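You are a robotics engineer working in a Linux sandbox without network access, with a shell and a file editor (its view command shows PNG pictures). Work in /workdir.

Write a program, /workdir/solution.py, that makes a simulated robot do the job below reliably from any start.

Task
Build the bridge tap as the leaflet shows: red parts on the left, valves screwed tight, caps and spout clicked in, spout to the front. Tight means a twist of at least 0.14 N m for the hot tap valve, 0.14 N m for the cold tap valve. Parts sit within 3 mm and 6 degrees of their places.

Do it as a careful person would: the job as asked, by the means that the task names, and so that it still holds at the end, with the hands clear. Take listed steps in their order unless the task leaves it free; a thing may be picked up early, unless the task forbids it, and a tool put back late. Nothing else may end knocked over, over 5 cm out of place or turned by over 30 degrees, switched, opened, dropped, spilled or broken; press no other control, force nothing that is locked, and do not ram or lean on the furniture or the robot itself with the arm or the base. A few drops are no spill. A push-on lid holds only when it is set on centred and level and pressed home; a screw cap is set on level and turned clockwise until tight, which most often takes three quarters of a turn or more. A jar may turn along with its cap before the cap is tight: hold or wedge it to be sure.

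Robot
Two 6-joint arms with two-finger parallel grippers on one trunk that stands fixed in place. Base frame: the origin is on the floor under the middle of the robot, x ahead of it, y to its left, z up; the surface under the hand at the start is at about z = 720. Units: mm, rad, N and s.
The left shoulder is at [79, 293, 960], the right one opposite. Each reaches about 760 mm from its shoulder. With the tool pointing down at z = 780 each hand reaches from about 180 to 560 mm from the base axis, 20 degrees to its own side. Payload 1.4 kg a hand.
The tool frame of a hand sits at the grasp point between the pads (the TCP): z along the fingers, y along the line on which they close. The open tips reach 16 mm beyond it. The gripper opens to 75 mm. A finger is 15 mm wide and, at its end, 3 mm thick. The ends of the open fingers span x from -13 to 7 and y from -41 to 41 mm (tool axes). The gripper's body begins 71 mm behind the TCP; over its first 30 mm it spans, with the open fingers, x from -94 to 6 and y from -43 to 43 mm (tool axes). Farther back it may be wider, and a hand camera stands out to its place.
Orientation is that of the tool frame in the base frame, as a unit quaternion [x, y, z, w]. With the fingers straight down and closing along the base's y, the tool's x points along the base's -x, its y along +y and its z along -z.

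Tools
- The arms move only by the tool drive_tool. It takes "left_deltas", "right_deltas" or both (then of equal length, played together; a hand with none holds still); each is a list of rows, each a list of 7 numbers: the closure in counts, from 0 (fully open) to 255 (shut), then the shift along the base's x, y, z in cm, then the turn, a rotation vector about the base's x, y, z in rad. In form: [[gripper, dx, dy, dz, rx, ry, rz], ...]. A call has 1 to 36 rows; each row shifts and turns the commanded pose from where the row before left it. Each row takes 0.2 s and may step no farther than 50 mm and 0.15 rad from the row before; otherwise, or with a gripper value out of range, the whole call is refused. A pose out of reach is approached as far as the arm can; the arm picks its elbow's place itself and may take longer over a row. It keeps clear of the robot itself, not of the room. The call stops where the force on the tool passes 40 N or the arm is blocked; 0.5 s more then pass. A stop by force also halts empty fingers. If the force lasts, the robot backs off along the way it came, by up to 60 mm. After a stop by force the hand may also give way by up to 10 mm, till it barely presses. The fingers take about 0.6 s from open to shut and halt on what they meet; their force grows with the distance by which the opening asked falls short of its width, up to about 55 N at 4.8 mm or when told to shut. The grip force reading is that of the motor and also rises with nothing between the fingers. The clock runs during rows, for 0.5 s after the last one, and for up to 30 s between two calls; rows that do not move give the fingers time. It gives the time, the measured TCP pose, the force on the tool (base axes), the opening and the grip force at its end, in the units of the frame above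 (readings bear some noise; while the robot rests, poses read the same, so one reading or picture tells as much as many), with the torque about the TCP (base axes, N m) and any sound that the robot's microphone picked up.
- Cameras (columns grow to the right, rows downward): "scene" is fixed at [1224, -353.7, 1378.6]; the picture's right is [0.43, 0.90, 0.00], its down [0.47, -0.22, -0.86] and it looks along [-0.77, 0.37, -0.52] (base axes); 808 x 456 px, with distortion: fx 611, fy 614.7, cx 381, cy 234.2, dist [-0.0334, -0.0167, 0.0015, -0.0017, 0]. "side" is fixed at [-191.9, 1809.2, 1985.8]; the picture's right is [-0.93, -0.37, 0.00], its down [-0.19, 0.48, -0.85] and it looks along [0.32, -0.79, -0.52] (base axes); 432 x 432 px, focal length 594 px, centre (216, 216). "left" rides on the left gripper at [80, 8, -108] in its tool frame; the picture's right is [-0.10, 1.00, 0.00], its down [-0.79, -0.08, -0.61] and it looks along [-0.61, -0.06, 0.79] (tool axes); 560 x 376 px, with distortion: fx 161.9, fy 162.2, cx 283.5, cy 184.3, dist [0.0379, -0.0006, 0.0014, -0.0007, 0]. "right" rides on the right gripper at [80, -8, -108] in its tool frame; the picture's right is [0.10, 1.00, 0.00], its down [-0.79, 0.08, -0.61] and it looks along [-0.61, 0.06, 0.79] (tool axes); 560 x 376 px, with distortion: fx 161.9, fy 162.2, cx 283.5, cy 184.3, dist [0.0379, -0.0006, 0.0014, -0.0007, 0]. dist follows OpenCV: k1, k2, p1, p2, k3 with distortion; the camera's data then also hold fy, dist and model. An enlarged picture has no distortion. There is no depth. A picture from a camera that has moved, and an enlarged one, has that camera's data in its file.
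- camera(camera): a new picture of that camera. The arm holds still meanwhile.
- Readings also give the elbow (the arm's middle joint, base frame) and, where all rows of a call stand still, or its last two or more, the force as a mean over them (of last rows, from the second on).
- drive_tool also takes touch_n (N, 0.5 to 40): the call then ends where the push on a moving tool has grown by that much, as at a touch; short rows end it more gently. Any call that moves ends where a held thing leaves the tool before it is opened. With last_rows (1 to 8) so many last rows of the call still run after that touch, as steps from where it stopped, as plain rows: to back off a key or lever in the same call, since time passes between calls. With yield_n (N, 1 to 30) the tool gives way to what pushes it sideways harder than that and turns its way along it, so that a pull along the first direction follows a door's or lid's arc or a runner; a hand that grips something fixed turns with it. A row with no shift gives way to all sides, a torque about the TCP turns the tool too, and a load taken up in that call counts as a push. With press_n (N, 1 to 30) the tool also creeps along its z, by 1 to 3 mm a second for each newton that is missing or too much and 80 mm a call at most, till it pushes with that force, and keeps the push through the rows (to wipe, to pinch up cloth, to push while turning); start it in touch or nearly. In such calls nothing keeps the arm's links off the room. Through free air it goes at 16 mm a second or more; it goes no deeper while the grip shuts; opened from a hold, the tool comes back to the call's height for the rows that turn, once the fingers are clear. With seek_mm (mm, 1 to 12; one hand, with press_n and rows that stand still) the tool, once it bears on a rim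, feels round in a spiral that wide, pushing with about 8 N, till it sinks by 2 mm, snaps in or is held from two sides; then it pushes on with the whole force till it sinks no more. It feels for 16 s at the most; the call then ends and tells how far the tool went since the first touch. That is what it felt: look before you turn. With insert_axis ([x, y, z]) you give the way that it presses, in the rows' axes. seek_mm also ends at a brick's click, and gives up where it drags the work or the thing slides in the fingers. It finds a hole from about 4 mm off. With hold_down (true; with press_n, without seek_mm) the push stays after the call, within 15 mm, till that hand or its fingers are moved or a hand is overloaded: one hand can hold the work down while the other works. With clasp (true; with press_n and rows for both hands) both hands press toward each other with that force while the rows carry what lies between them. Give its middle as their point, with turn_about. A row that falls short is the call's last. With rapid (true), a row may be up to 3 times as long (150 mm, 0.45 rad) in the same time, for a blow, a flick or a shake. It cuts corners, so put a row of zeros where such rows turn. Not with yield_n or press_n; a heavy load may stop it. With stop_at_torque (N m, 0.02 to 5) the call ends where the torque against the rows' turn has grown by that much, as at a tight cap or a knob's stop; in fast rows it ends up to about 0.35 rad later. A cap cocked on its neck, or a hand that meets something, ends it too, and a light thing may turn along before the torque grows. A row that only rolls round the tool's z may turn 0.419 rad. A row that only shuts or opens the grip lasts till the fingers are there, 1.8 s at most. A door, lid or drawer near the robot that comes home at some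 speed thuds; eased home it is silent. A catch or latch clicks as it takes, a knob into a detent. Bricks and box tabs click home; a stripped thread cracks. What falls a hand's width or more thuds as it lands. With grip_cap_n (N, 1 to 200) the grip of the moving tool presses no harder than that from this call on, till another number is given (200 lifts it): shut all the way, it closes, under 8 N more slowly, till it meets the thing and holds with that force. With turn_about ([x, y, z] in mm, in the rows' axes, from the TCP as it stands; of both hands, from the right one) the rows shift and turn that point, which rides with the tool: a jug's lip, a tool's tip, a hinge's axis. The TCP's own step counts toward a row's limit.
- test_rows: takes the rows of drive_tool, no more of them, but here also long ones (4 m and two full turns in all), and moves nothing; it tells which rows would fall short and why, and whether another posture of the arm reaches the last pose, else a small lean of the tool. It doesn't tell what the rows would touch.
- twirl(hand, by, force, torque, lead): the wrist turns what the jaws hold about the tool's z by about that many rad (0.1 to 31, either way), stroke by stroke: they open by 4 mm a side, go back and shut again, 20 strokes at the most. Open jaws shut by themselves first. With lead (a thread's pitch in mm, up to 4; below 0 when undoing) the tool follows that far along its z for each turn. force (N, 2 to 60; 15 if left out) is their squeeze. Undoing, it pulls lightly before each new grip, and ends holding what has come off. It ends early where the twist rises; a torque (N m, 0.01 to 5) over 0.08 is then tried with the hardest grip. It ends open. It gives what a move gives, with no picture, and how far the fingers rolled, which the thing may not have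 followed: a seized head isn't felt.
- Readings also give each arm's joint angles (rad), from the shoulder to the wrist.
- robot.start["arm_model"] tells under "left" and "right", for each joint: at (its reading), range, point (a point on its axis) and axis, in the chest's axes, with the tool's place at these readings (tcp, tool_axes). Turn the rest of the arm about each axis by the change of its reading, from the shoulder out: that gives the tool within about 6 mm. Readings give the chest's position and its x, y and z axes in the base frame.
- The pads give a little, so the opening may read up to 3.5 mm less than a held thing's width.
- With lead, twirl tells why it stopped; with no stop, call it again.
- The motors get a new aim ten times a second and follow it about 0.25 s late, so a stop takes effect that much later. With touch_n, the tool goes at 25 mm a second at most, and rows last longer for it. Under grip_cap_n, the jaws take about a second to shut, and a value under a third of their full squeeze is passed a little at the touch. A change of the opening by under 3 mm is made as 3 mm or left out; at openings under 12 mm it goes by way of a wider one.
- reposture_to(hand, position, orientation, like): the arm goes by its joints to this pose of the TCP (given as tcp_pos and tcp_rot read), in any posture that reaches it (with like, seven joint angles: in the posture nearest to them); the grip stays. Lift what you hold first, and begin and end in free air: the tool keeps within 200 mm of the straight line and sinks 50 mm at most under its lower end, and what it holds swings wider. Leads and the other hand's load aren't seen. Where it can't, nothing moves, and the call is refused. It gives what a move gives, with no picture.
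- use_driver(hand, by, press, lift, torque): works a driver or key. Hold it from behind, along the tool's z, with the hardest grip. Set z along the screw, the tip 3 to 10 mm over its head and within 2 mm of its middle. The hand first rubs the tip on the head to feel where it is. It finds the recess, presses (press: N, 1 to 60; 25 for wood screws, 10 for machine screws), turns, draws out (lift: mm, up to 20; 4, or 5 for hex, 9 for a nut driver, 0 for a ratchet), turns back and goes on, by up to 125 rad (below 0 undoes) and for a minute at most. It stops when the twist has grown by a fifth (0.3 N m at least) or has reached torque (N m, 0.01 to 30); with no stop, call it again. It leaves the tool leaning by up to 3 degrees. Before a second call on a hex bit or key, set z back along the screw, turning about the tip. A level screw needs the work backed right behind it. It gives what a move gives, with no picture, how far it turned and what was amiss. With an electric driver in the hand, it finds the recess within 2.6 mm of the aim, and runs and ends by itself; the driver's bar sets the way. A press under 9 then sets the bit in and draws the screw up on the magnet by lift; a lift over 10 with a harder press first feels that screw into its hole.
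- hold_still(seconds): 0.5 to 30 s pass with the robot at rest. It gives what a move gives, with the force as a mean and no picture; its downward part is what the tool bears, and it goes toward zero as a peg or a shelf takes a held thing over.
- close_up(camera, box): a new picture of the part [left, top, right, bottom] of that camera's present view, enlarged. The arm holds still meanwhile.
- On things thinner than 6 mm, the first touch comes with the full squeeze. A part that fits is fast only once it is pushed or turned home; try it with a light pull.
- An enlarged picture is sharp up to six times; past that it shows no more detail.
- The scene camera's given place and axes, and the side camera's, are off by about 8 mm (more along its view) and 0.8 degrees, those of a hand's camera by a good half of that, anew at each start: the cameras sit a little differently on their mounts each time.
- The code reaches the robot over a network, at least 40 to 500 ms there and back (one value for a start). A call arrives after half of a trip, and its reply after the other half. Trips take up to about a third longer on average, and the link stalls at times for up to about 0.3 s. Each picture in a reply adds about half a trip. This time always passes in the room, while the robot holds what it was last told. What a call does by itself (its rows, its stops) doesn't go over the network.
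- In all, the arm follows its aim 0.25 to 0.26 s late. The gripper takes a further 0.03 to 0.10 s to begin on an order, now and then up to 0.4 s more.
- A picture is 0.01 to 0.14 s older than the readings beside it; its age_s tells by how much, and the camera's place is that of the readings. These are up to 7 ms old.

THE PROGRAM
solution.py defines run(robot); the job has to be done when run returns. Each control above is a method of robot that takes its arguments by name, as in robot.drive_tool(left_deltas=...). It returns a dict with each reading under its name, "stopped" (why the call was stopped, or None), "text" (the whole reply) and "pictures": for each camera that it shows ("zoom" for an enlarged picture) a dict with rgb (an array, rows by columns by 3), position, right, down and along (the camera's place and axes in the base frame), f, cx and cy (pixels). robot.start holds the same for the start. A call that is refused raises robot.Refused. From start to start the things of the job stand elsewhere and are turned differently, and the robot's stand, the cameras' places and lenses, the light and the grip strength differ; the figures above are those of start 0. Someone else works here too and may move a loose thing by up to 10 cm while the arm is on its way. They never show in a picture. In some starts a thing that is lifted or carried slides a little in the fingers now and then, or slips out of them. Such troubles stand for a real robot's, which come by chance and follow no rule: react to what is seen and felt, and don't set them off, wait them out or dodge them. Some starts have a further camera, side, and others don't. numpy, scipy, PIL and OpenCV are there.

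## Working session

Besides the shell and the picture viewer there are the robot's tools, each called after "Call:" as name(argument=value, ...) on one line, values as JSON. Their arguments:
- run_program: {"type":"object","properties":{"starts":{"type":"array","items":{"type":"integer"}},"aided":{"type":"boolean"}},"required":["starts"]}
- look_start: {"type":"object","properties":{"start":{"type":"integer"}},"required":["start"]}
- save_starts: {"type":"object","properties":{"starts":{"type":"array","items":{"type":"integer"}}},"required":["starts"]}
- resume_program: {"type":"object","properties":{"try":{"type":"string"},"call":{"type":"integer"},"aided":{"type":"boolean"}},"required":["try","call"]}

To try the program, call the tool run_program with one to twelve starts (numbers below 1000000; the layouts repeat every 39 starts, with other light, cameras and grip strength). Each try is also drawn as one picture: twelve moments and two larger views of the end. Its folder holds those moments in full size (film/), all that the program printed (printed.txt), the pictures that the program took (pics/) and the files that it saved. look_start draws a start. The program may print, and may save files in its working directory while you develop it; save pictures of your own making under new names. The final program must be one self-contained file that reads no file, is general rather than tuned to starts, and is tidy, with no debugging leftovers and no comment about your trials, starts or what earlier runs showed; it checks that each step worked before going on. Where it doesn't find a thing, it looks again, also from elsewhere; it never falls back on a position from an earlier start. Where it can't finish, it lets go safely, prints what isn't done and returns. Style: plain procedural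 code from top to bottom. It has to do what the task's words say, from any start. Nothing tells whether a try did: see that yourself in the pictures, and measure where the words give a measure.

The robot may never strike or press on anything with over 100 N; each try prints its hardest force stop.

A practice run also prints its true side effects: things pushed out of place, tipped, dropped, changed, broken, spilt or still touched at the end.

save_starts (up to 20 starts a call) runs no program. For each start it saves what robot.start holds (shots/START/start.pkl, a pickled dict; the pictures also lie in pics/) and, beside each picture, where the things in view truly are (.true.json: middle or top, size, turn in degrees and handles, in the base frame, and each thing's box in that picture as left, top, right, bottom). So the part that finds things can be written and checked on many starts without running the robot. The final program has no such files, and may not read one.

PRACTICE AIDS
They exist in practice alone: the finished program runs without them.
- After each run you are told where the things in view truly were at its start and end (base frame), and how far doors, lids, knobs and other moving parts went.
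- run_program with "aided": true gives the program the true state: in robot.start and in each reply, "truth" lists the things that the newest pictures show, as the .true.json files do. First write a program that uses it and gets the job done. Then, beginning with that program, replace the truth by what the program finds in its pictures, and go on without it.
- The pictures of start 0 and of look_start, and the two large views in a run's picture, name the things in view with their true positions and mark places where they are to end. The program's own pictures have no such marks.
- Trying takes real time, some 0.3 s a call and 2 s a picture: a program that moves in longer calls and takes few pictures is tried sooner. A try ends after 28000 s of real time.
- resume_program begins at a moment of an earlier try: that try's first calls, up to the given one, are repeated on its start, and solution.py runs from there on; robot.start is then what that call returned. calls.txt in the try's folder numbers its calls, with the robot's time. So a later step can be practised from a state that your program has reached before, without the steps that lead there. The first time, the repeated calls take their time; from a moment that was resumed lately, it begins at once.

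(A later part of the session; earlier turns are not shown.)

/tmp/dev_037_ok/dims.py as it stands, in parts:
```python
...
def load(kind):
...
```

View /tmp/m.png

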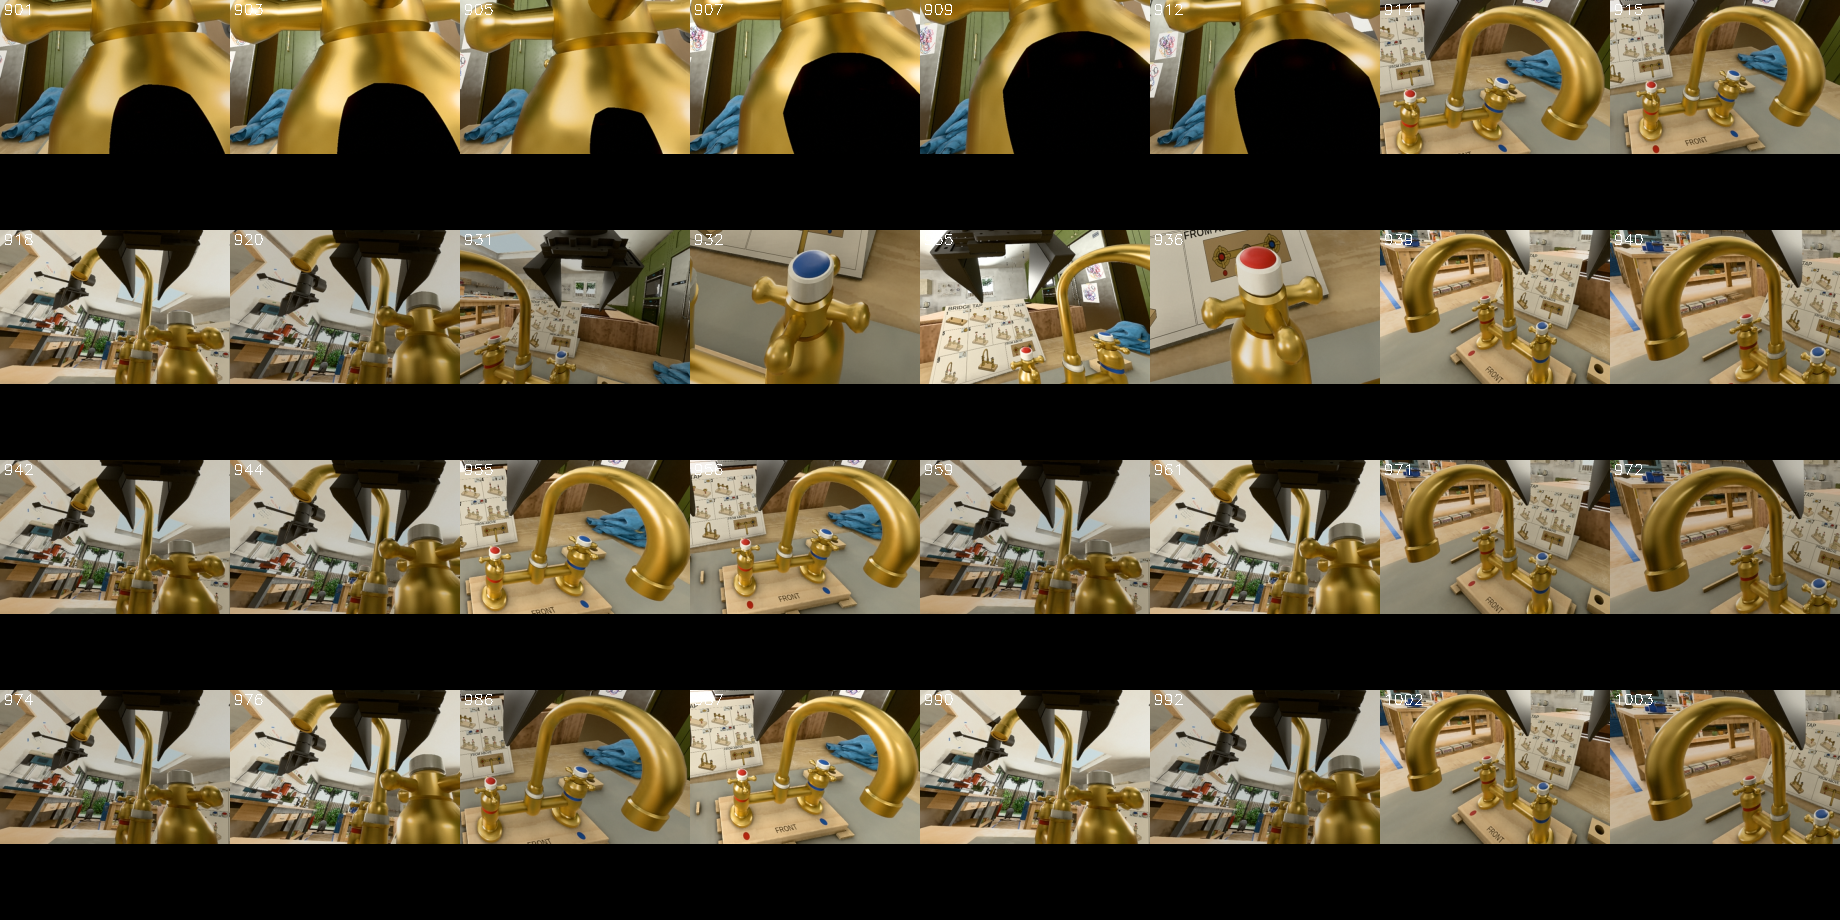

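```bash
cd /workdir; cat dev/p_plan.py dev/p_parts.py
```

```text
from p_see import *

# ---------------------------------------------------------------- room for the hand

SAFE_LOW = LOWEST + [.1, .1, .58, .1, .12, .12]
SAFE_HIGH = HIGHEST - [.1, .1, .1, .08, .12, .12]
FRAME = [box(-60, 183, -470, 470, 775, 922, False), box(-60, 162, -450, 450, 792, 903, False)]  # with and without leeway
FRAME += [box(0, 135, y - 70, y + 70, 885, 1030, False) for y in (-300, 300)]
CLEATS = box(-64, 64, -150, 150, BOARD - 10, BOARD + 8, False)
BENCH = [box(-900, 900, -1200, 1200, TABLE - 60, TABLE, False), box(-185, 145, -400, 400, TABLE - 20, BOARD, False),
         hull([(x + (z + 48) * .2, y, z) for x in (175, 400) for y in (-700, 700) for z in (-48, 260)], False)]
RISE = 50  # how far the hand stands off before and after a grip
WIDE, NARROW = 17, 9  # by how much the fingers open beyond a part's width


def placed(part):
    return moved(part['kind']['solids'], part['T'])


def things(*but):
    """What stands on the bench and the deck, but for the given parts and those that are held."""
    solids, but = moved(DECK[1:], WORLD['deck']), but + tuple(arm['part'] for arm in ARMS.values())
    for part in WORLD['parts']:
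        if part['T'] is not None:
            solids = solids + part['rest'] + ([] if any(part is other for other in but) else placed(part))
    return solids


def deck_block():
    return moved([DECK[0], CLEATS], WORLD['deck'])


def surroundings(*but):
    """All that a hand must keep off."""
    return FRAME + moved(BENCH, WORLD['deck']) + deck_block() + things(*but)


def partner(arm):
    return ARMS['left' if arm['hand'] == 'right' else 'right']


def hand_solids(arm):
    return moved(make_gripper(arm['gap']), tool(arm), False)


def feelers(gap):
    return FEELERS[:, :3] + np.outer(FEELERS[:, 3] * gap, Y)


def room(poses, gaps, solids):
    """For tool poses: how much more room than needed the finger tips have, and the rest of the hand."""
    spare = np.empty((len(poses), len(FEELERS)))
    for k in range(0, len(poses), 150):
        T = poses[k:k + 150]
        points = apply(T, FEELERS[:, :3]) + (FEELERS[:, 3] * gaps[k:k + 150, None])[..., None] * T[:, None, :3, 1]
        spare[k:k + 150] = distance(solids, points, 52) - FEELERS[:, 4]
    tips = FEELERS[:, 2] > -5
    return spare[:, tips].min(1), spare[:, ~tips].min(1)


def wrist_room(arm, poses, solids):
    """For tool poses: how much more room than needed the motor has that juts from the wrist."""
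    roll = np.nan_to_num(joints(arm, poses)[:, 5:])
    jut = poses[:, :3, 0] * np.cos(roll) + poses[:, :3, 1] * np.sin(roll)
    return distance(solids, apply(poses, LINKS[5]) - 55 * jut, 70) - 44


def comfort(q):
    """How well the arm likes these joints: minus infinity near a limit or out of reach."""
    margin = np.minimum(q - SAFE_LOW, SAFE_HIGH - q)
    score = -8 * np.maximum(0, .25 - margin).sum(-1) - 3 * q[..., 4] ** 2 - .5 * q[..., 5] ** 2
    score -= 25 * np.maximum(0, -.72 - q[..., 2])
    return np.where((margin > 0).all(-1), score, -np.inf)


def opening(width, leeway=WIDE):
    return np.minimum(width + leeway, 75)


def way_off(T):
    """The way in which an open hand at pose (or poses) T leaves a part: upward, but in the plane of the fingers."""
    way = Z - T[..., :3, 1] * T[..., 2:3, 1]
    return way / (np.linalg.norm(way, axis=-1, keepdims=True) + 1e-9)


def backed(T, by):
    T = T.copy()
    T[..., :3, 3] += by * way_off(T)
    return T


def rate_holds(part, T, rise, solids, allowed=True, give=0):
    """Rates each way of holding a part at pose T (0 at best), for a hand that also goes straight up from there by
    rise and may lack give (mm) of the room it wants. Gives the scores and the tool's poses, each by hand and hold.
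    Without solids, only the reach counts."""
    kind = part['kind']
    poses = (T @ kind['turns'])[None] @ kind['holds'][:, None]
    lever = np.cross(apply(T, kind['centre']) - poses[..., :3, 3] - poses[..., :3, :3] @ PAD, Z)
    strain = kind['weight'] * (np.abs((lever * poses[..., :3, 1]).sum(-1)) / 40 + .5 * np.hypot(*poses[..., :2, 2].T).T)
    for failed in part['failures']:
        strain += 25 * np.maximum(0, (poses * failed)[..., :3, :3].sum((-1, -2)) - 2.7)
    allowed = np.broadcast_to(allowed, (2, len(poses)))
    own = moved(kind['solids'], T)
    checks = [(0, NARROW, solids, np.inf), (0, WIDE + 3, own, np.inf), (.3 * rise, NARROW, solids, np.inf),
              (.3 * rise, WIDE + 3, own, np.inf), (rise, WIDE, solids + own, np.inf), (0, WIDE + 3, solids, 7)]
    scores = np.full((2,) + poses.shape[:2], -np.inf)
    for arm, score, some in zip(ARMS.values(), scores, allowed):
        stations = poses[some], shifted(poses[some], rise * Z), backed(poses[some], rise)
        score[some] = np.min([comfort(joints(arm, S)) for S in stations], axis=0) - strain[some]
        spare = np.full(score.shape, 10.)
        for height, leeway, others, cost in checks if solids else ():
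            k = np.nonzero(score > -30)
            if len(k[0]):
                tips, rest = room(backed(poses[k], height), opening(kind['widths'][k[0]], leeway), others)
                rest = np.minimum(rest, wrist_room(arm, backed(poses[k], height), others))
                spare[k] = np.minimum(spare[k], rest)
                lack = np.maximum(0, -np.minimum(tips, rest))
                score[k] -= np.where(lack > give, cost, 2 * lack)
        k = np.nonzero(score > -30)
        if solids and len(k[0]):
            eyes, aim = apply(backed(poses[k], .8 * rise), arm['lens'][:3, 3]), apply(poses[k], PAD)
            lines = eyes[:, None] + np.linspace(.1, .75, 8)[:, None] * (aim - eyes)[:, None]
            score[k] -= .5 * (10 - np.maximum(0, distance(solids, lines, 10).min(1)))
        score[:] = np.where(score > -30, score + 6 * np.sqrt(np.maximum(spare, 0) / 10) - 6, -np.inf)
    return scores.max(2), poses[np.arange(len(poses)), scores.argmax(2)]


# ---------------------------------------------------------------- moves

JOINT_STEP = np.array([.075, .075, .09, .13, .14, .16])


def glide(arm, goal, pace=14, learn=True):
    """Takes the tool along a straight line, by pace (mm) a row on average."""
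    start = tool(arm)
    length = np.linalg.norm((goal - start)[:3, 3]) + 200 * np.linalg.norm(rotvec(goal[:3, :3] @ start[:3, :3].T))
    path = joints(arm, np.array([between(start, goal, t) for t in eased(int(length / pace) + 2)]))
    return follow(arm, path, learn)


def steer(arm, goal, within=(1.2, 1.5, .025, .025), point=PAD, along=Z, tries=8):
    """Corrects the tool till a point of it is within bounds (sideways, height, tilt, turn), by as few joints as will
    do, the wrist first. Sideways is measured across the direction along."""
    weigh = np.diag(1 / np.array(within)[[0, 0, 1, 2, 2, 3]])
    weigh[:2, 2] = -along[:2] / along[2] / within[0]
    for attempt in range(tries + 1):
        T = tool(arm)
        miss = weigh @ np.r_[apply(goal, point) - apply(T, point), rotvec(goal[:3, :3] @ T[:3, :3].T)]
        if np.abs(np.r_[np.hypot(*miss[:2]), miss[2:]]).max() < 1 or attempt == tries:
            log('steer', attempt, miss)  # dev
            return attempt < tries
        J = weigh @ rates(arm, point)
        for used in ([3, 4, 5], [0, 3, 4, 5], [1, 3, 4, 5], [0, 1, 3, 4, 5], [0, 1, 2, 3, 4, 5]):
            step = np.zeros(6)
            step[used] = np.linalg.solve(J[:, used].T @ J[:, used] + 100 * np.eye(len(used)), J[:, used].T @ miss)
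            if np.abs(miss - J @ step).max() < .6:
                break
        step *= min(1, .06 / np.abs(step).max())
        follow(arm, [arm['q'] + step * t for t in eased(1 + int(np.abs(step).max() / .02))])


def rates(arm, point):
    """How a point of the tool, and its turn, change with each joint."""
    T = tool(arm)
    steps = [tool(arm, arm['q'] + step) for step in np.eye(6) * 1e-4]
    return np.array([np.r_[apply(S, point) - apply(T, point), rotvec(S[:3, :3] @ T[:3, :3].T)] for S in steps]).T * 1e4


def raised(arm, T, height):
    """Joints for a pose lifted to a height, clear of the frame and drawn toward the arm as far as its reach asks."""
    points = apply(T, feelers(arm['gap']))
    T = shifted(T, X * (205 - points[points[:, 2] < 920, 0].min(initial=205)))
    inward = unit((arm['hub'] - T[:3, 3]) * [1, 1, 0])
    lift = max(0, height - T[2, 3])
    for share, pull in [(1, d) for d in range(0, 121, 15)] + [(.6, 0), (.6, 30), (.3, 0), (.3, 15)]:
        q = joints(arm, shifted(T, share * lift * Z + pull * inward))
        if ((q > LOWEST + [.05, .05, .45, .05, .05, .05]) & (q < HIGHEST - .05)).all():
            return q
    return joints(arm, T)


def route(stations, haste):
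    """Rows of joints that run through these stations without a halt, slowly at both ends."""
    stations = np.array(stations)
    marks = np.r_[0, np.cumsum((np.abs(np.diff(stations, axis=0)) / JOINT_STEP).max(1) / haste + 1e-6)]
    at = eased(int(marks[-1] * 1.15) + 3) * marks[-1]
    return np.array([np.interp(at, marks, column) for column in stations.T]).T


def find_way(arm, goal, heights):
    """Rows of joints to a pose, by the first of these heights over the deck that keeps the hand and what it holds
    well clear of everything. If none does, the hand first backs away, or comes in from farther back."""
    start, end = tool(arm), joints(arm, goal)
    solids = surroundings() + hand_solids(partner(arm))
    points, needs = feelers(arm['gap']), FEELERS[:, 4]
    if arm['part']:
        carried = apply(arm['held'], arm['part']['kind']['skin'])
        points, needs = np.r_[points, carried], np.r_[needs, np.ones(len(carried))]
    best = None
    for come, leave, height in itertools.product((0, 60), (0, 50, 100), WORLD['deck'][2, 3] + np.array(heights)):
        A, B = start @ pose(-leave * Z), goal @ pose(-come * Z)
        stations = np.array([arm['q'], joints(arm, A), raised(arm, A, height), raised(arm, B, height), joints(arm, B), end])
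        if come + leave and not ((stations > LOWEST) & (stations < HIGHEST)).all():
            continue
        path = route(stations, .7 if arm['part'] else 1)
        poses = np.array([tool(arm, q) for pair in zip((np.r_[[arm['q']], path[:-1]] + path) / 2, path) for q in pair])
        spare = np.minimum((distance(solids, apply(poses, points), 65) - needs).min(1), wrist_room(arm, poses, solids))
        away = [np.linalg.norm((poses - T)[:, :2, 3], axis=1) for T in (start, goal)]
        wanted = np.minimum(22, np.minimum(min(spare[0], 22) - 2 + away[0] * .4, min(spare[-1], 22) - 2 + away[1] * .4))
        if best is None or (spare - wanted).min() > best[0] + 1:
            best = (spare - wanted).min(), path
        if best[0] >= -(come + leave > 0):
            break
    log('travel', arm['hand'], goal[:3, 3], 'rows', len(best[1]), 'spare', best[0])  # dev
    return best[1]


def travel(arm, goal):
    """Takes the hand to a pose; by a higher way if it is stopped on the first. Tells whether it got there."""
    for heights in ([0, 60, 100, 140, 180, 230, 290, 360], [230, 290, 360]) if np.isfinite(joints(arm, goal)).all() else ():
        if follow(arm, find_way(arm, goal, heights)) or np.abs(arm['q'] - joints(arm, goal)).max() < .04:
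            return True
    return False


def park(arm):
    side = np.sign(arm['hub'][1])
    goal = tool_pose([270, side * 470, WORLD['deck'][2, 3] + 220], side * .65, .25)
    if np.linalg.norm((tool(arm) - goal)[:3, 3]) > 40:
        travel(arm, goal)


def take_turn(hand):
    """Gives the arm that is to work next, with the other out of its way."""
    park(partner(ARMS[hand]))
    return ARMS[hand]


def counts(gap):
    return int(np.clip(255 * (1 - gap / 75), 0, 255))


def set_gap(arm, gap):
    """Opens the fingers to a gap; 0 shuts them with all their force."""
    arm['grip'] = counts(gap)
    send(arm, [at_rest(arm, arm['q'])] * 2)
from p_solid import *

# ---------------------------------------------------------------- the kit, each part upright on its own origin

TABLE, BOARD = -48, -30  # heights under the deck's top
BOARD_MIDDLE, BOARD_HALF = np.array([-20, 0]), np.array([165, 400])
PAD = np.array([0, 0, 9.])  # the point between the finger pads that grips


def make_deck():
    solids = [box(-54.3, 54.3, -139.3, 139.3, -29.3, -.4)]
    for y in (-90, 90):
        solids.append(lathe([(9.9, 0, 1), (9.9, 30.5, 0), (7, 34, 1), (5.4, 34, 1), (5.4, 10, 0), (0, 10, 0)], (0, y, 0)))
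        solids.append(lathe([(6.4, -1, 0), (6.4, .1, 1), (0, .1, 0)], (-42, y, 0)))
    return solids


def make_body():
    pillar = [(10.9, 20, 0), (10.9, 0, 1), (16.7, 0, 1), (16.7, 4, 1), (15, 7.3, 0), (15, 25.4, 0), (17.5, 32, 0),
              (17.5, 48.4, 0), (16, 55, 0), (16, 56, 1), (16, 63, 1), (18, 65.7, 1), (18, 70, 1), (10.2, 70, 1),
              (10.2, 50, 0), (0, 50, 0)]
    boss = [(0, 26, 0), (12.5, 26, 0), (15.75, 32.2, 0), (15.75, 73.7, 0), (17.4, 75, 1), (17.4, 78, 1), (12.6, 78, 1),
            (12.6, 50, 0), (0, 50, 0)]
    return [lathe([(9.65, -75, 0), (9.65, 75, 0)], (0, 0, 40.2), Y), lathe(boss), lathe(pillar, 90 * Y), lathe(pillar, -90 * Y)]


def make_valve():
    nut = [(13.34 * np.cos(a), 13.34 * np.sin(a), z) for a in np.arange(6) * np.pi / 3 for z in (0, 12)]
    return [hull(nut), lathe([(0, -20, 0), (8.5, -20, 1), (9.7, -18.5, 0), (9.7, 0, 0)]),
            lathe([(10.4, 12, 0), (10.4, 12.5, 1), (7.7, 12.5, 1), (7.7, 19.9, 1), (4.1, 19.9, 1), (4.1, 46.1, 0),
                   (3, 48, 1), (0, 48, 0)])]


def make_handle():
    spoke = [(3.9, 11.35, 0), (3.2, 20, 0)] + [(5.53 * np.cos(a), 25.63 + 5.53 * np.sin(a), 0) for a in (-.5, 0, .5, 1, 1.57)]
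    hub = lathe([(4.6, 0, 1), (11.35, 0, 1), (11.35, 13.8, 1), (10.05, 16.1, 1), (4.6, 16.1, 1), (4.6, 0, 1)])
    return [hub] + [lathe(spoke, 8.2 * Z, way) for way in (X, Y, -X, -Y)]


def make_spout():
    seals = [(9.8, z, 1) for z in (6.45, 7.2, 13.45, 14.2)]
    stem = [(0, 0, 0), (9.3, 0, 1), (9.8, 2.9, 0), *seals, (9.8, 23.5, 1), (14, 23.5, 1), (14, 29.7, 0), (11, 37.7, 1),
            (9.7, 37.7, 1), (9.7, 143.5, 0)]
    outlet = [(0, 110.9, 0), (11.25, 110.9, 1), (11.25, 126.1, 1), (9.7, 128.4, 0), (9.7, 143.5, 0)]
    bend = [np.array([60 * np.cos(a) - 60, 0, 143.5 + 60 * np.sin(a)]) for a in np.linspace(0, np.pi, 13)]
    return [lathe(stem), lathe(outlet, -120 * X)] + [lathe([(9.7, 0, 0), (9.7, np.linalg.norm(b - a), 0)], a, b - a)
                                                     for a, b in zip(bend, bend[1:])]


def make_kind(solids, weight, order, entry, clear, catch, grips):
    """weight: in N. order: into how many like positions the part turns (0: round). entry, clear: at what height over
    its seat it first bears, and is free to move aside. catch: how far off it still enters. grips: the width, the
    pads' height (or the frame of what they take), the range of the tool's lean in degrees and, if only some will do,
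    the sides from which it may come."""
    count = order if order in (1, 4) else 24
    turns = [spin(a) for a in np.arange(count) * 2 * np.pi / count]
    sides = np.arange(24) * np.pi / 12 if order == 1 else [np.pi / 4]
    holds = [((at if np.ndim(at) else pose(at * Z)) @ tool_pose(0 * Z, side, np.radians(degrees)) @ pose(-PAD), width)
             for width, at, first, last, *only in grips for degrees in np.arange(first, last + 1, 7.5)
             for side in only or sides]
    points = skin(solids, 9)
    return dict(solids=solids, weight=weight, order=order, entry=entry, clear=clear, catch=catch, skin=points,
                paint=skin(solids, 4), tip=points[:, 2].min() * Z, middle=(points.min(0) + points.max(0)) / 2,
                centre=points.mean(0), turns=np.array(turns), holds=np.array([h[0] for h in holds]),
                widths=np.array([h[1] for h in holds]))


FLANGE = [(10.8, 0, 1), (26.7, 0, 1), (26.7, 7.75, 1), (21.7, 10, 0), (15.8, 11.9, 0), (10.8, 11.9, 1), (10.8, 0, 1)]
SHROUD = [(13.9, 0, 1), (18.1, 0, 1), (18.1, 12.2, 0), (16.6, 16.6, 0), (11.9, 23.6, 1), (8.2, 23.6, 1), (8.2, 14, 1),
          (13.9, 14, 1), (13.9, 0, 1)]
CAP = [(0, 0, 0), (10.9, 0, 1), (10.9, 9, 0), (9, 10.2, 0), (8.7, 10.2, 1), (5.35, 11.5, 0), (0, 12.1, 0)]
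BUSH = [(10.2, 0, 1), (11, 0, 1), (12.6, 1.5, 0), (12.6, 26, 1), (16, 26, 1), (16, 35, 1), (10.2, 35, 1), (10.2, 0, 1)]
NECK = pose([-60, 0, 203.5], rot(Y * np.pi / 2))
BOSS_ENDS = [(56.5, pose([-4 * way, 0, 51], rot(Y * way * np.pi / 2)), -37.5, 37.5, np.pi / 2, -np.pi / 2) for way in (1, -1)]

KINDS = dict(
    flange=make_kind([lathe(FLANGE)], .5, 0, 34, 34, 3.5, [(54, 11.3, -45, 67.5), (54, 1, 112.5, 225)]),
    body=make_kind(make_body(), 5.7, 1, 22, 22, 3, [(35, 63, -112.5, 112.5)] + BOSS_ENDS),
    valve=make_kind(make_valve(), .7, 6, 20, 20, 1.7, [(8.2, 33, -120, 120), (19.4, -10, 75, 285)]),
    shroud=make_kind([lathe(SHROUD)], .3, 0, 12, 48, 1.4,
                     [(37, 11.8, -45, 67.5), (37, 6, 75, 105), (37, 3, 112.5, 225), (37, 6, 232.5, 307.5)]),
    handle=make_kind(make_handle(), .4, 4, 24, 24, 1.6, [(22.6, 16, -45, 67.5)]),
    cap=make_kind([lathe(CAP)], .1, 0, 7.2, 8, 1.4,
                  [(22, 11.3, -45, 67.5), (22, 5, 75, 105), (22, 1, 112.5, 225), (22, 5, 232.5, 307.5)]),
    bush=make_kind([lathe(BUSH)], .3, 0, 26, 26, 1.6, [(32, 37, -45, 67.5), (25.2, 10, 75, 307.5)]),
    spout=make_kind(make_spout(), 2.5, 1, 23.5, 23.5, 1.3,
                    [(19.4, 76, 52.5, 112.5), (19.4, 92, 45, 75), (19.4, 120, 52.5, 127.5), (19.4, NECK, 30, 150),
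                     (19.4, NECK, 210, 330)]))
DECK = make_deck()


def make_fingers(gap):
    solids = []
    for side in (1, -1):
        tip = [(6.1, 0, 16), (6.1, 2.8, 16), (6.5, 0, 15.6), (6.5, 2.8, 15.6), (-5.7, 0, 16), (-5.7, 2.8, 16)]
        knee = [(6.5, .7, -11.1), (6.5, 7.6, -11.1), (-29, .7, -11.1), (-29, 4.6, -11.1)]
        root = [(6.5, 2.3, -40), (6.5, 19.7, -40), (-53.7, 2.8, -40), (-53.7, 13.7, -40)]
        for corners in (tip + knee, knee + root):
            s = hull((np.array(corners) + Y * gap / 2) * [1, side, 1], lined=False)
            outer = (s['start'][:, 2] != s['end'][:, 2]) | (s['start'][:, 2] > 10)
            solids.append(dict(s, start=s['start'][outer], end=s['end'][outer], faces=s['faces'][outer]))
    return solids


def make_gripper(gap):
    solids = make_fingers(gap) + [box(-94, 6, -43, 43, -90, -71, False),
                                  lathe([(0, -195, 0), (30, -195, 0), (30, -90, 0), (0, -90, 0)], -44 * X, seen=False)]
    for side in (1, -1):
        corners = [(x, side * (gap / 2 + y), z) for y in (2, 25) for x, z in ((6.5, -40), (-54, -40), (6.5, -71), (-94, -71))]
        solids.append(hull(corners, False))
    return solids


def make_feelers():
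    """Points over the hand: place in the tool's frame, share of the opening that shifts it, room that it needs."""
    rows = []
    for side in (1, -1):
        for z, thick, room in ((15.6, 2.8, 1), (8, 4.2, 1.5), (0, 5.6, 2.5), (-11, 7.6, 3), (-25, 13.5, 4), (-40, 20, 5),
                               (-55, 25, 6), (-71, 25, 6)):
            far = -5.7 - .857 * (16 - z) if z > -50 else -94 + 1.2 * (z + 71)
            for x in np.linspace(6.2, far, 2 + int((6 - far) / 30)):
                rows += [(x, side * y, z, side / 2, room) for y in (0, thick)]
    rows += [(x, y, z, 0, 6) for x in (6, -44, -94) for y in (-43, -14, 14, 43) for z in (-71, -90)]
    rows += [(-44, 0, z, 0, 38) for z in (-120, -160, -195)] + [(x, 0, -120, 0, 12) for x in (5, 30, 55)]
    rows += [(88 - .61 * a + .79 * b, y, -118 + .79 * a + .61 * b, 0, 4)
             for a in (-12, 12) for b in (-12, 12) for y in (-20, -7, 7, 20)]
    return np.array(rows, float)


FEELERS = make_feelers()
```

```bash
cd /workdir; cat dev/p_stage.py dev/p_see.py; python3 - <<E
import json,numpy as np
for n in (885,889,893,897,899,901,903,905,907,909,912,918,920,942,944,959,961):
    d=json.load(open('runs/038_start50/pics/%d_zoom.json'%n));print(n,np.round(d['position'],0),np.round(d['along'],2),d.get('f'))
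E
```

```text
from p_find import *

# ---------------------------------------------------------------- planning a part's way to its seat

STANDS = dict(body=[0 * Y, np.pi / 2 * Y, -np.pi / 2 * Y], spout=[np.pi / 2 * X, -np.pi / 2 * X])


def rate_seat(part, solids):
    """Rates the holds for putting a part in. The hand must be over its axis, and the camera must see its lower end."""
    kind = part['kind']
    ends = np.array([apply(inv(hold), kind['tip'] - 16 * Z) for hold in kind['holds']])
    sees = [pixels(arm, arm['lens'], ends)[:, 1] > 4 for arm in ARMS.values()]
    centred = np.linalg.norm(apply(kind['holds'], PAD)[:, :2], axis=1) < 1
    scores, poses = rate_holds(part, seat_of(part), kind['clear'] + 18, solids, np.array(sees) & centred)
    return 1.5 * scores, poses


def find_stands(part):
    """Free places where a part could be set down, in each of its turns, with the holds rated by reach alone."""
    kind, D = part['kind'], WORLD['deck']
    plan = plan_grid([400, D[1, 3]], [300, 520], 5)
    others = FRAME + deck_block() + things(part) + WORLD['blocked']
    free = np.min([distance(others, plan + h * Z, 70) for h in (-8, 6, 25, 90)], axis=0)
    maps = np.dstack([free, over_board(plan).min(-1)]).astype(np.float32)
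    spots = np.array([(x, y) for y in np.arange(-330, 331, 20) + D[1, 3] for x in np.arange(265, D[0, 3] - 60, 15)])
    stands = []
    for lie in STANDS.get(part['sort'], [0 * Z]):
        clear = None
        for yaw in np.arange({1: 24, 4: 6}.get(kind['order'], 1)) * np.pi / 12:
            R = rot(Z * yaw) @ rot(lie)
            points = (kind['skin'][::1 + len(kind['skin']) // 150] - kind['middle']) @ R.T
            low = ((kind['skin'] - kind['middle']) @ R[2]).min()
            room_left, inside = cv2.split(sample(maps, ((spots[:, None] + points[:, :2] - plan[0, 0, :2]) / 5)[..., ::-1]))
            feet = inside[:, points[:, 2] < low + 6]
            floor = np.where(feet.min(1) > 6, BOARD, np.where(inside.max(1) < -12, TABLE, np.nan))
            worth = np.where(np.isfinite(floor), room_left.min(1) - np.abs(spots[:, 0] - 400) / 12, -99)
            for band in np.array_split(np.arange(len(spots)), 7 if kind['order'] == 1 else 14):
                k = band[worth[band].argmax()]
                if np.isfinite(floor[k]) and room_left[k].min() > 16:
                    T = pose(np.r_[spots[k], D[2, 3] + floor[k] - low] - R @ kind['middle'], R)
                    if clear is None:
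                        ground = [box(-900, 900, -900, 900, 0, D[2, 3] + floor[k])] + moved(kind['solids'], T)
                        clear = np.minimum(*room(T @ kind['holds'], opening(kind['widths']) + 3, ground)) > 0
                    scores = rate_holds(part, T, RISE, [], clear)[0] - max(0, 40 - room_left[k].min()) / 10
                    stands.append(dict(T=T, scores=scores, poses=None))
    return stands


def plan_ahead(part, start, home, stands, solids, direct=True):
    """The best hand and hold to go on with, given the scores of coming by each. Gives its score, the hand's and the
    hold's number, and the stand on which to set the part down next (None: straight to the seat)."""
    toll = 6 + 3 * part['moves'] + 20 * (part['sort'] == 'valve')
    while stands:
        scores, value = np.array([stand['scores'] for stand in stands]), home
        for _ in range(3):
            staged = scores + (scores + value).max((1, 2))[:, None, None] - toll
            value = np.maximum(home, staged.max(0))
        total = start + (value if direct else staged.max(0))
        h, k = np.unravel_index(total.argmax(), total.shape)
        if direct and home[h, k] >= value[h, k] or not np.isfinite(total[h, k]):
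            return total[h, k], h, k, None
        stand = stands[staged[:, h, k].argmax()]
        if stand['poses'] is not None:
            return total[h, k], h, k, stand
        exact, stand['poses'] = rate_holds(part, stand['T'], RISE, solids, np.isfinite(stand['scores']))
        stand['scores'] = np.minimum(exact, stand['scores'])
    h, k = np.unravel_index((start + home).argmax(), home.shape)
    return (start + home)[h, k], h, k, None


def rate_meeting(part, giver, hold, width):
    """For a part that one hand holds so, rates each hold by which the other could take it over in the air.
    Gives the scores, and the poses of both tools."""
    kind, taker, side = part['kind'], partner(giver), np.sign(giver['hub'][1])
    holds = (kind['turns'][None] @ kind['holds'][:, None]).reshape(-1, 4, 4)
    gaps = np.repeat(opening(kind['widths']) + 3, len(kind['turns']))
    hand = moved(make_gripper(width) + make_gripper(opening(width)), hold)
    spare = np.min([np.minimum(*room(holds @ pose(-back * Z), gaps, hand)) for back in (0, 15, RISE)], axis=0)
    usable = np.flatnonzero((spare > 3) & (np.minimum(*room(holds, gaps, kind['solids'])) > 0))
    meetings = np.array([tool_pose([x, side * y, WORLD['deck'][2, 3] + z], -side * azimuth, pitch) @ spin(roll)
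                         for x, y, z, azimuth, pitch, roll in itertools.product(
                             (380, 450), (-50, 50), (210, 280), (.3, .7, 1.1, 1.5), (.5, .9, 1.3, 1.7), np.arange(-2, 3) * .75)])
    ease = np.minimum(*(comfort(joints(giver, meetings @ pose(-back * Z))) for back in (0, RISE)))
    meetings, ease = meetings[ease > -8], ease[ease > -8]
    scores = np.full((len(holds), len(meetings)), -np.inf)
    takes = (meetings @ inv(hold))[None] @ holds[usable, None]
    scores[usable] = np.minimum(*(comfort(joints(taker, takes @ pose(-back * Z))) for back in (0, RISE))) + ease
    scores[usable] += np.minimum(spare[usable, None], 10) / 2 - 5 - 3 * (holds[usable, None, :3, 2] @ hold[:3, 2] + 1)
    scores = scores.reshape(len(kind['holds']), -1)
    turn, meeting = np.unravel_index(scores.argmax(1), (len(kind['turns']), len(meetings)))
    return scores.max(1), meetings[meeting], meetings[meeting] @ inv(hold) @ kind['turns'][turn] @ kind['holds']


def choose_twin(part, home):
    """Where two loose parts are alike, takes the one that is easier to bring to this part's seat."""
    twins = [p for p in loose_parts() if p['sort'] == part['sort'] and p['T'] is not None]
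    if part['sort'] in ('flange', 'shroud', 'handle') and len(twins) == 2:
        best = max(twins, key=lambda p: max((rate_holds(p, p['T'], RISE, surroundings(p))[0] + home).max(), -50)
                   + part['side'] * p['T'][1, 3] / 150)
        for key in ('T', 'evidence'):
            best[key], part[key] = part[key], best[key]


def plan_stage(part, now, grips, home, stands, solids):
    """The best next stage, given the scores and poses of the grips on the part where it is."""
    kind, arms = part['kind'], list(ARMS.values())
    score, h, k, stand = plan_ahead(part, now, home, stands, solids)
    plan = dict(score=score, arm=arms[h], grip=grips[h, k], width=kind['widths'][k], meeting=None, last=(h, k), stand=stand)
    if score < -25 and kind['order'] != 1:
        for h, k in zip(*np.unravel_index(np.argsort(-now, axis=None)[:8], now.shape)):
            if np.isfinite(now[h, k]):
                start = np.full(now.shape, -np.inf)
                start[1 - h], gives, takes = rate_meeting(part, arms[h], inv(part['T']) @ grips[h, k], kind['widths'][k])
                score, _, then, stand = plan_ahead(part, start + now[h, k] - 6, home, stands, solids)
                if score > plan['score']:
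                    plan = dict(score=score, arm=arms[h], grip=grips[h, k], width=kind['widths'][k], last=(1 - h, then),
                                meeting=(gives[then], takes[then], kind['widths'][then]), stand=stand)
    return plan


def plan_move(part):
    """How to take a part one stage on, if it can be: the hand that picks it and how, a meeting of the hands if the
    other is to take it over, and the stand on which to set it down if it cannot go straight to its seat. Where there
    is too little room round the part, it asks for less and less."""
    choose_twin(part, rate_seat(part, surroundings(part))[0])
    solids, fixed = surroundings(part), surroundings(*[p for p in loose_parts() if p['sort'] in LIES], part)
    home, goals = rate_seat(part, solids)
    stands = []
    for others, give in ((solids, 0), (solids, 2), (solids[1:], 2), (solids[1:], 4), (fixed[1:], 0)):
        now, grips = rate_holds(part, part['T'], RISE, others, give=give)
        if np.isfinite(now).any():
            if not stands and (now + home).max() < -8 - 3 * part['moves']:
                stands = find_stands(part)
            plan = plan_stage(part, now, grips, home, stands, solids)
            log('PLAN', part['name'], plan['score'], plan['arm']['hand'], 'meeting' * bool(plan['meeting']), plan['stand'] and plan['stand']['T'][:3, 3], len(stands), [int(k) for k in plan['last']], now[plan['last']], home[plan['last']], len(solids) - len(others), give)  # dev
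            if np.isfinite(plan['score']):
                return dict(plan, goal=(plan['stand']['poses'] if plan['stand'] else goals)[plan['last']])


def hand_over(giver, hold, give, take, width):
    """Passes the held part to the other hand in the air. Tells whether that one has it. hold, give, take: the
    giver's planned pose on the part, and the planned poses of both tools."""
    taker, part = partner(giver), giver['part']
    for attempt in range(3 * travel(giver, give)):
        if check_hold(giver):
            part['T'] = carried(giver)
            goal = part['T'] @ hold @ inv(give) @ take
            if grasp(taker, part, goal, width, -goal[:3, 2]):
                let_go(giver, -tool(giver)[:3, 2])
                park(giver)
                return check_hold(taker)
    park(taker)
    return False


def set_aside(arm):
    """Sets what the hand holds down on the best free place that it reaches, or back as it lay."""
    while holding(arm):
        part = arm['part']
        stands, turns = [stand['T'] for stand in find_stands(part)] + part['lay'] or [part['T']], part['kind']['turns']
        part['lay'] = []
        goals = np.array([T @ turn @ inv(arm['held']) for T in stands for turn in turns])
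        scores = np.minimum(*(comfort(joints(arm, shifted(goals, h * Z))) for h in (0, RISE)))
        tips, rest = room(goals, np.full(len(goals), opening(arm['width'])), surroundings(part))
        rest = np.minimum(rest, wrist_room(arm, goals, surroundings(part)))
        k = (np.maximum(scores, -99) + 3 * np.minimum(np.minimum(tips + 4, rest), 5)).argmax()
        put_down(arm, part, stands[k // len(turns)], goals[k])
from p_arm import *
from p_parts import *

# ---------------------------------------------------------------- where the hands truly are

POSTURE = np.array([0, .3, 0, -1, 0, 0])
ARM_DOUBT = np.r_[np.full(6, .03), np.full(6, .006), 6, 6, 6, .012, .012, .012, 2, 2, 2]


def set_up_cameras(robot):
    for hand, arm in ARMS.items():
        picture = robot.start['pictures'][hand]
        arm['optics'] = {key: picture[key] for key in ('f', 'fy', 'cx', 'cy', 'dist')}
        arm['size'] = np.array(picture['rgb'].shape[1::-1], float)
        arm['mount'] = inv(forward(arm, arm['q'])[0]) @ make_view(picture)['T']
        arm.update(lens=arm['mount'], errors=np.zeros(21), sightings={}, part=None)


def lens_on_wrist(arm, errors):
    return arm['mount'] @ pose(errors[12:15], rot(errors[15:18]))


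def camera_pose(arm, q, errors):
    """errors: the joints' offsets and scales, the camera's shift and turn on its mount, the shift of the arm's foot."""
    T = forward(arm, q + errors[:6] + errors[6:12] * (q - POSTURE))[0]
    return shifted(T, errors[18:]) @ lens_on_wrist(arm, errors)


def tool(arm, q=None):
    return camera_pose(arm, arm['q'] if q is None else q, arm['errors']) @ inv(arm['lens'])


def joints(arm, T):
    """The joint readings at which the tool truly has the pose (or poses) T."""
    e = arm['errors']
    q = inverse(arm, pose(-e[18:]) @ T @ (arm['lens'] @ inv(lens_on_wrist(arm, e))))
    return (q - e[:6] + e[6:12] * POSTURE) / (1 + e[6:12])


def calibrate():
    """Finds the errors of both arms, and the level deck's place, that best explain all sightings of the deck."""
    def deck(x):
        return pose(x[42:45], rot(Z * x[45]))

    def misses(x):
        found = []
        for arm, errors in zip(ARMS.values(), x[:42].reshape(2, 21)):
            found.append(errors / ARM_DOUBT)
            for q, seen in arm['sightings'].items():
                D = inv(deck(x)) @ camera_pose(arm, np.array(q), errors) @ seen
                found.append(np.r_[D[:3, 3] / .7, rotvec(D[:3, :3]) / .003])
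        return np.concatenate(found)

    x = np.r_[ARMS['left']['errors'], ARMS['right']['errors'], WORLD['deck'][:3, 3], heading(WORLD['deck'][:3, 0])]
    scale = np.r_[ARM_DOUBT, ARM_DOUBT, 5, 5, 5, .01]
    for loss in ('linear', 'cauchy'):
        x = least_squares(misses, x, x_scale=scale, loss=loss, f_scale=2.5, max_nfev=6).x
    ARMS['left']['errors'], ARMS['right']['errors'], WORLD['deck'] = x[:21], x[21:42], deck(x)
    log('calibrated', [len(a['sightings']) for a in ARMS.values()], 'rms', np.sqrt(np.mean(misses(x) ** 2)), 'deck', x[42:])  # dev


# ---------------------------------------------------------------- pictures

def pixels(arm, camera, points):
    c = apply(inv(camera), points)
    o = arm['optics']
    x = c[..., :2] / np.maximum(c[..., 2:], 20)
    r2 = np.minimum((x * x).sum(-1, keepdims=True), 6)
    return x * (1 + o['dist'][0] * r2 + o['dist'][1] * r2 * r2) * [o['f'], o['fy']] + [o['cx'], o['cy']]


def look(arm, points, margin=8):
    """An enlarged picture from the hand's camera that takes in these points, and margin (mm) round them."""
    camera = camera_pose(arm, arm['q'], arm['errors'])
    uv = np.clip(pixels(arm, camera, points), 0, arm['size'])
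    extra = margin * arm['optics']['f'] / np.linalg.norm(np.mean(points, 0) - camera[:3, 3])
    size = arm['size'] * np.clip(((np.ptp(uv, axis=0) + 2 * extra) / arm['size']).max(), .17, 1)
    corner = np.clip((uv.min(0) + uv.max(0) - size) / 2, 0, arm['size'] - size)
    reply = WORLD['robot'].close_up(camera=arm['hand'], box=[int(v) for v in np.r_[corner, corner + size]])
    view = make_view(listen(reply)['pictures']['zoom'])
    view.update(T=camera, q=arm['q'], tool=tool(arm), hand=moved(make_gripper(arm['gap']), tool(arm), False))
    return view


def seek(solids, T, views, doubt, pivot, screens=(), radius=8, twists=()):
    """Fits a thing that is near pose T, also from other places across the first view and under the given twists."""
    starts = [T]
    for twist in [np.zeros(3), *twists]:
        found = slide(solids, turned(T, twist, apply(T, pivot)), views[0], radius, pivot, screens, 3, 1 if len(twists) else 2)
        starts += [S for _, S in found]
    fits = [fit(solids, S, views, doubt, pivot, screens, 10) for S in starts]
    best = max(range(len(fits)), key=lambda k: fits[k][1] + .02 * (k == 0))
    return fits[best][:2]


def sight_fingers(arm):
    """Finds how the camera truly sits behind the open fingers."""
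    fingers = make_fingers(arm['gap'])
    view = look(arm, apply(tool(arm), [(6, -46, 16), (6, 46, 16), (-15, -46, -15), (-15, 46, -15)]), 6)
    view['T'] = arm['mount']
    nearer = [shifted(np.eye(4), arm['mount'][:3, 2] * d) for d in (-8, 0, 8)]
    T, share = max((seek(fingers, S, [view], [8, 8, 8, .006, .002, .006], PAD, radius=18) for S in nearer), key=lambda f: f[1])
    show(view, [(fingers, T)], 'fingers %.2f %s' % (share, T[:3, 3].round(1)))  # dev
    if share > arm.get('lens_share', .4):
        arm['lens'], arm['lens_share'] = inv(T) @ arm['mount'], share
    return share > .62


def fit_deck(view, starts, radius):
    """The deck's best pose in a picture, sought round each of the starts, and how well it fits there (0 to 1)."""
    found = [(score, S) for T in starts for score, S in slide(DECK, T, view, radius, np.zeros(3), view['hand'], 3)
             if len(outline(DECK, S, view, view['hand'])[0]) > 100]
    fits = [(starts[0], 0)]
    for _, T in sorted(found, key=lambda f: -f[0])[:14]:
        for reach in (14, 8):
            T, share, _ = fit(DECK, T, [view], [30, 30, 30, .06, .06, .06], None, view['hand'], reach)
        details = fit(DECK[1:], T, [view], [.01] * 3 + [1e-5] * 3, None, view['hand'] + moved(DECK[:1], T), 2)[1]
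        fits.append((T, (share + details) / 2))
    return max(fits, key=lambda f: f[1])


def sight_deck(arm, view, radius):
    """Enters a picture of the bare deck as a sighting for the calibration, or betters it if it is one already.
    radius: how far (mm) the deck may be from where it is thought to be."""
    D = view['T'] @ inv(camera_pose(arm, view['q'], arm['errors'])) @ WORLD['deck']
    starts = [shifted(turned(D, turn * radius / 900, D[:3, 3]), view['T'][:3, 2] * farther * radius / 3)
              for turn in np.array(list(itertools.product((0, -1, 1), repeat=3))) for farther in (0, -1, 1)]
    T, share = fit_deck(view, starts, radius)
    show(view, [(DECK, T)], 'deck %.2f %s' % (share, (T - D)[:3, 3].round(1)))  # dev
    if share > view.get('share', .42):
        view['share'] = share
        arm['sightings'][tuple(view['q'])] = inv(view['T']) @ T
885 [581. 233. 895.] [-0.1  -0.88  0.46] 345.0
889 [579. 232. 896.] [-0.1  -0.88  0.46] 343.6
893 [580. 232. 887.] [-0.09 -0.88  0.47] 344.7
897 [575. 232. 890.] [-0.08 -0.88  0.47] 342.3
899 [575. 233. 881.] [-0.08 -0.88  0.47] 343.2
901 [575. 233. 865.] [-0.08 -0.89  0.46] 372.1
903 [575. 233. 863.] [-0.07 -0.89  0.46] 380.9
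905 [575. 231. 865.] [-0.08 -0.88  0.48] 357.1
907 [575. 231. 860.] [-0.08 -0.87  0.48] 387.1
909 [576. 231. 858.] [-0.09 -0.87  0.49] 393.4
912 [576. 232. 858.] [-0.09 -0.87  0.49] 331.7
918 [499. -52. 875.] [0.28 0.8  0.53] 222.3
920 [510. -31. 863.] [0.28 0.8  0.52] 238.4
942 [496. -52. 874.] [0.29 0.8  0.52] 224.6
944 [506. -31. 864.] [0.3  0.8  0.51] 238.4
959 [498. -51. 875.] [0.28 0.8  0.53] 221.6
961 [507. -30. 864.] [0.29 0.81 0.51] 238.3
```

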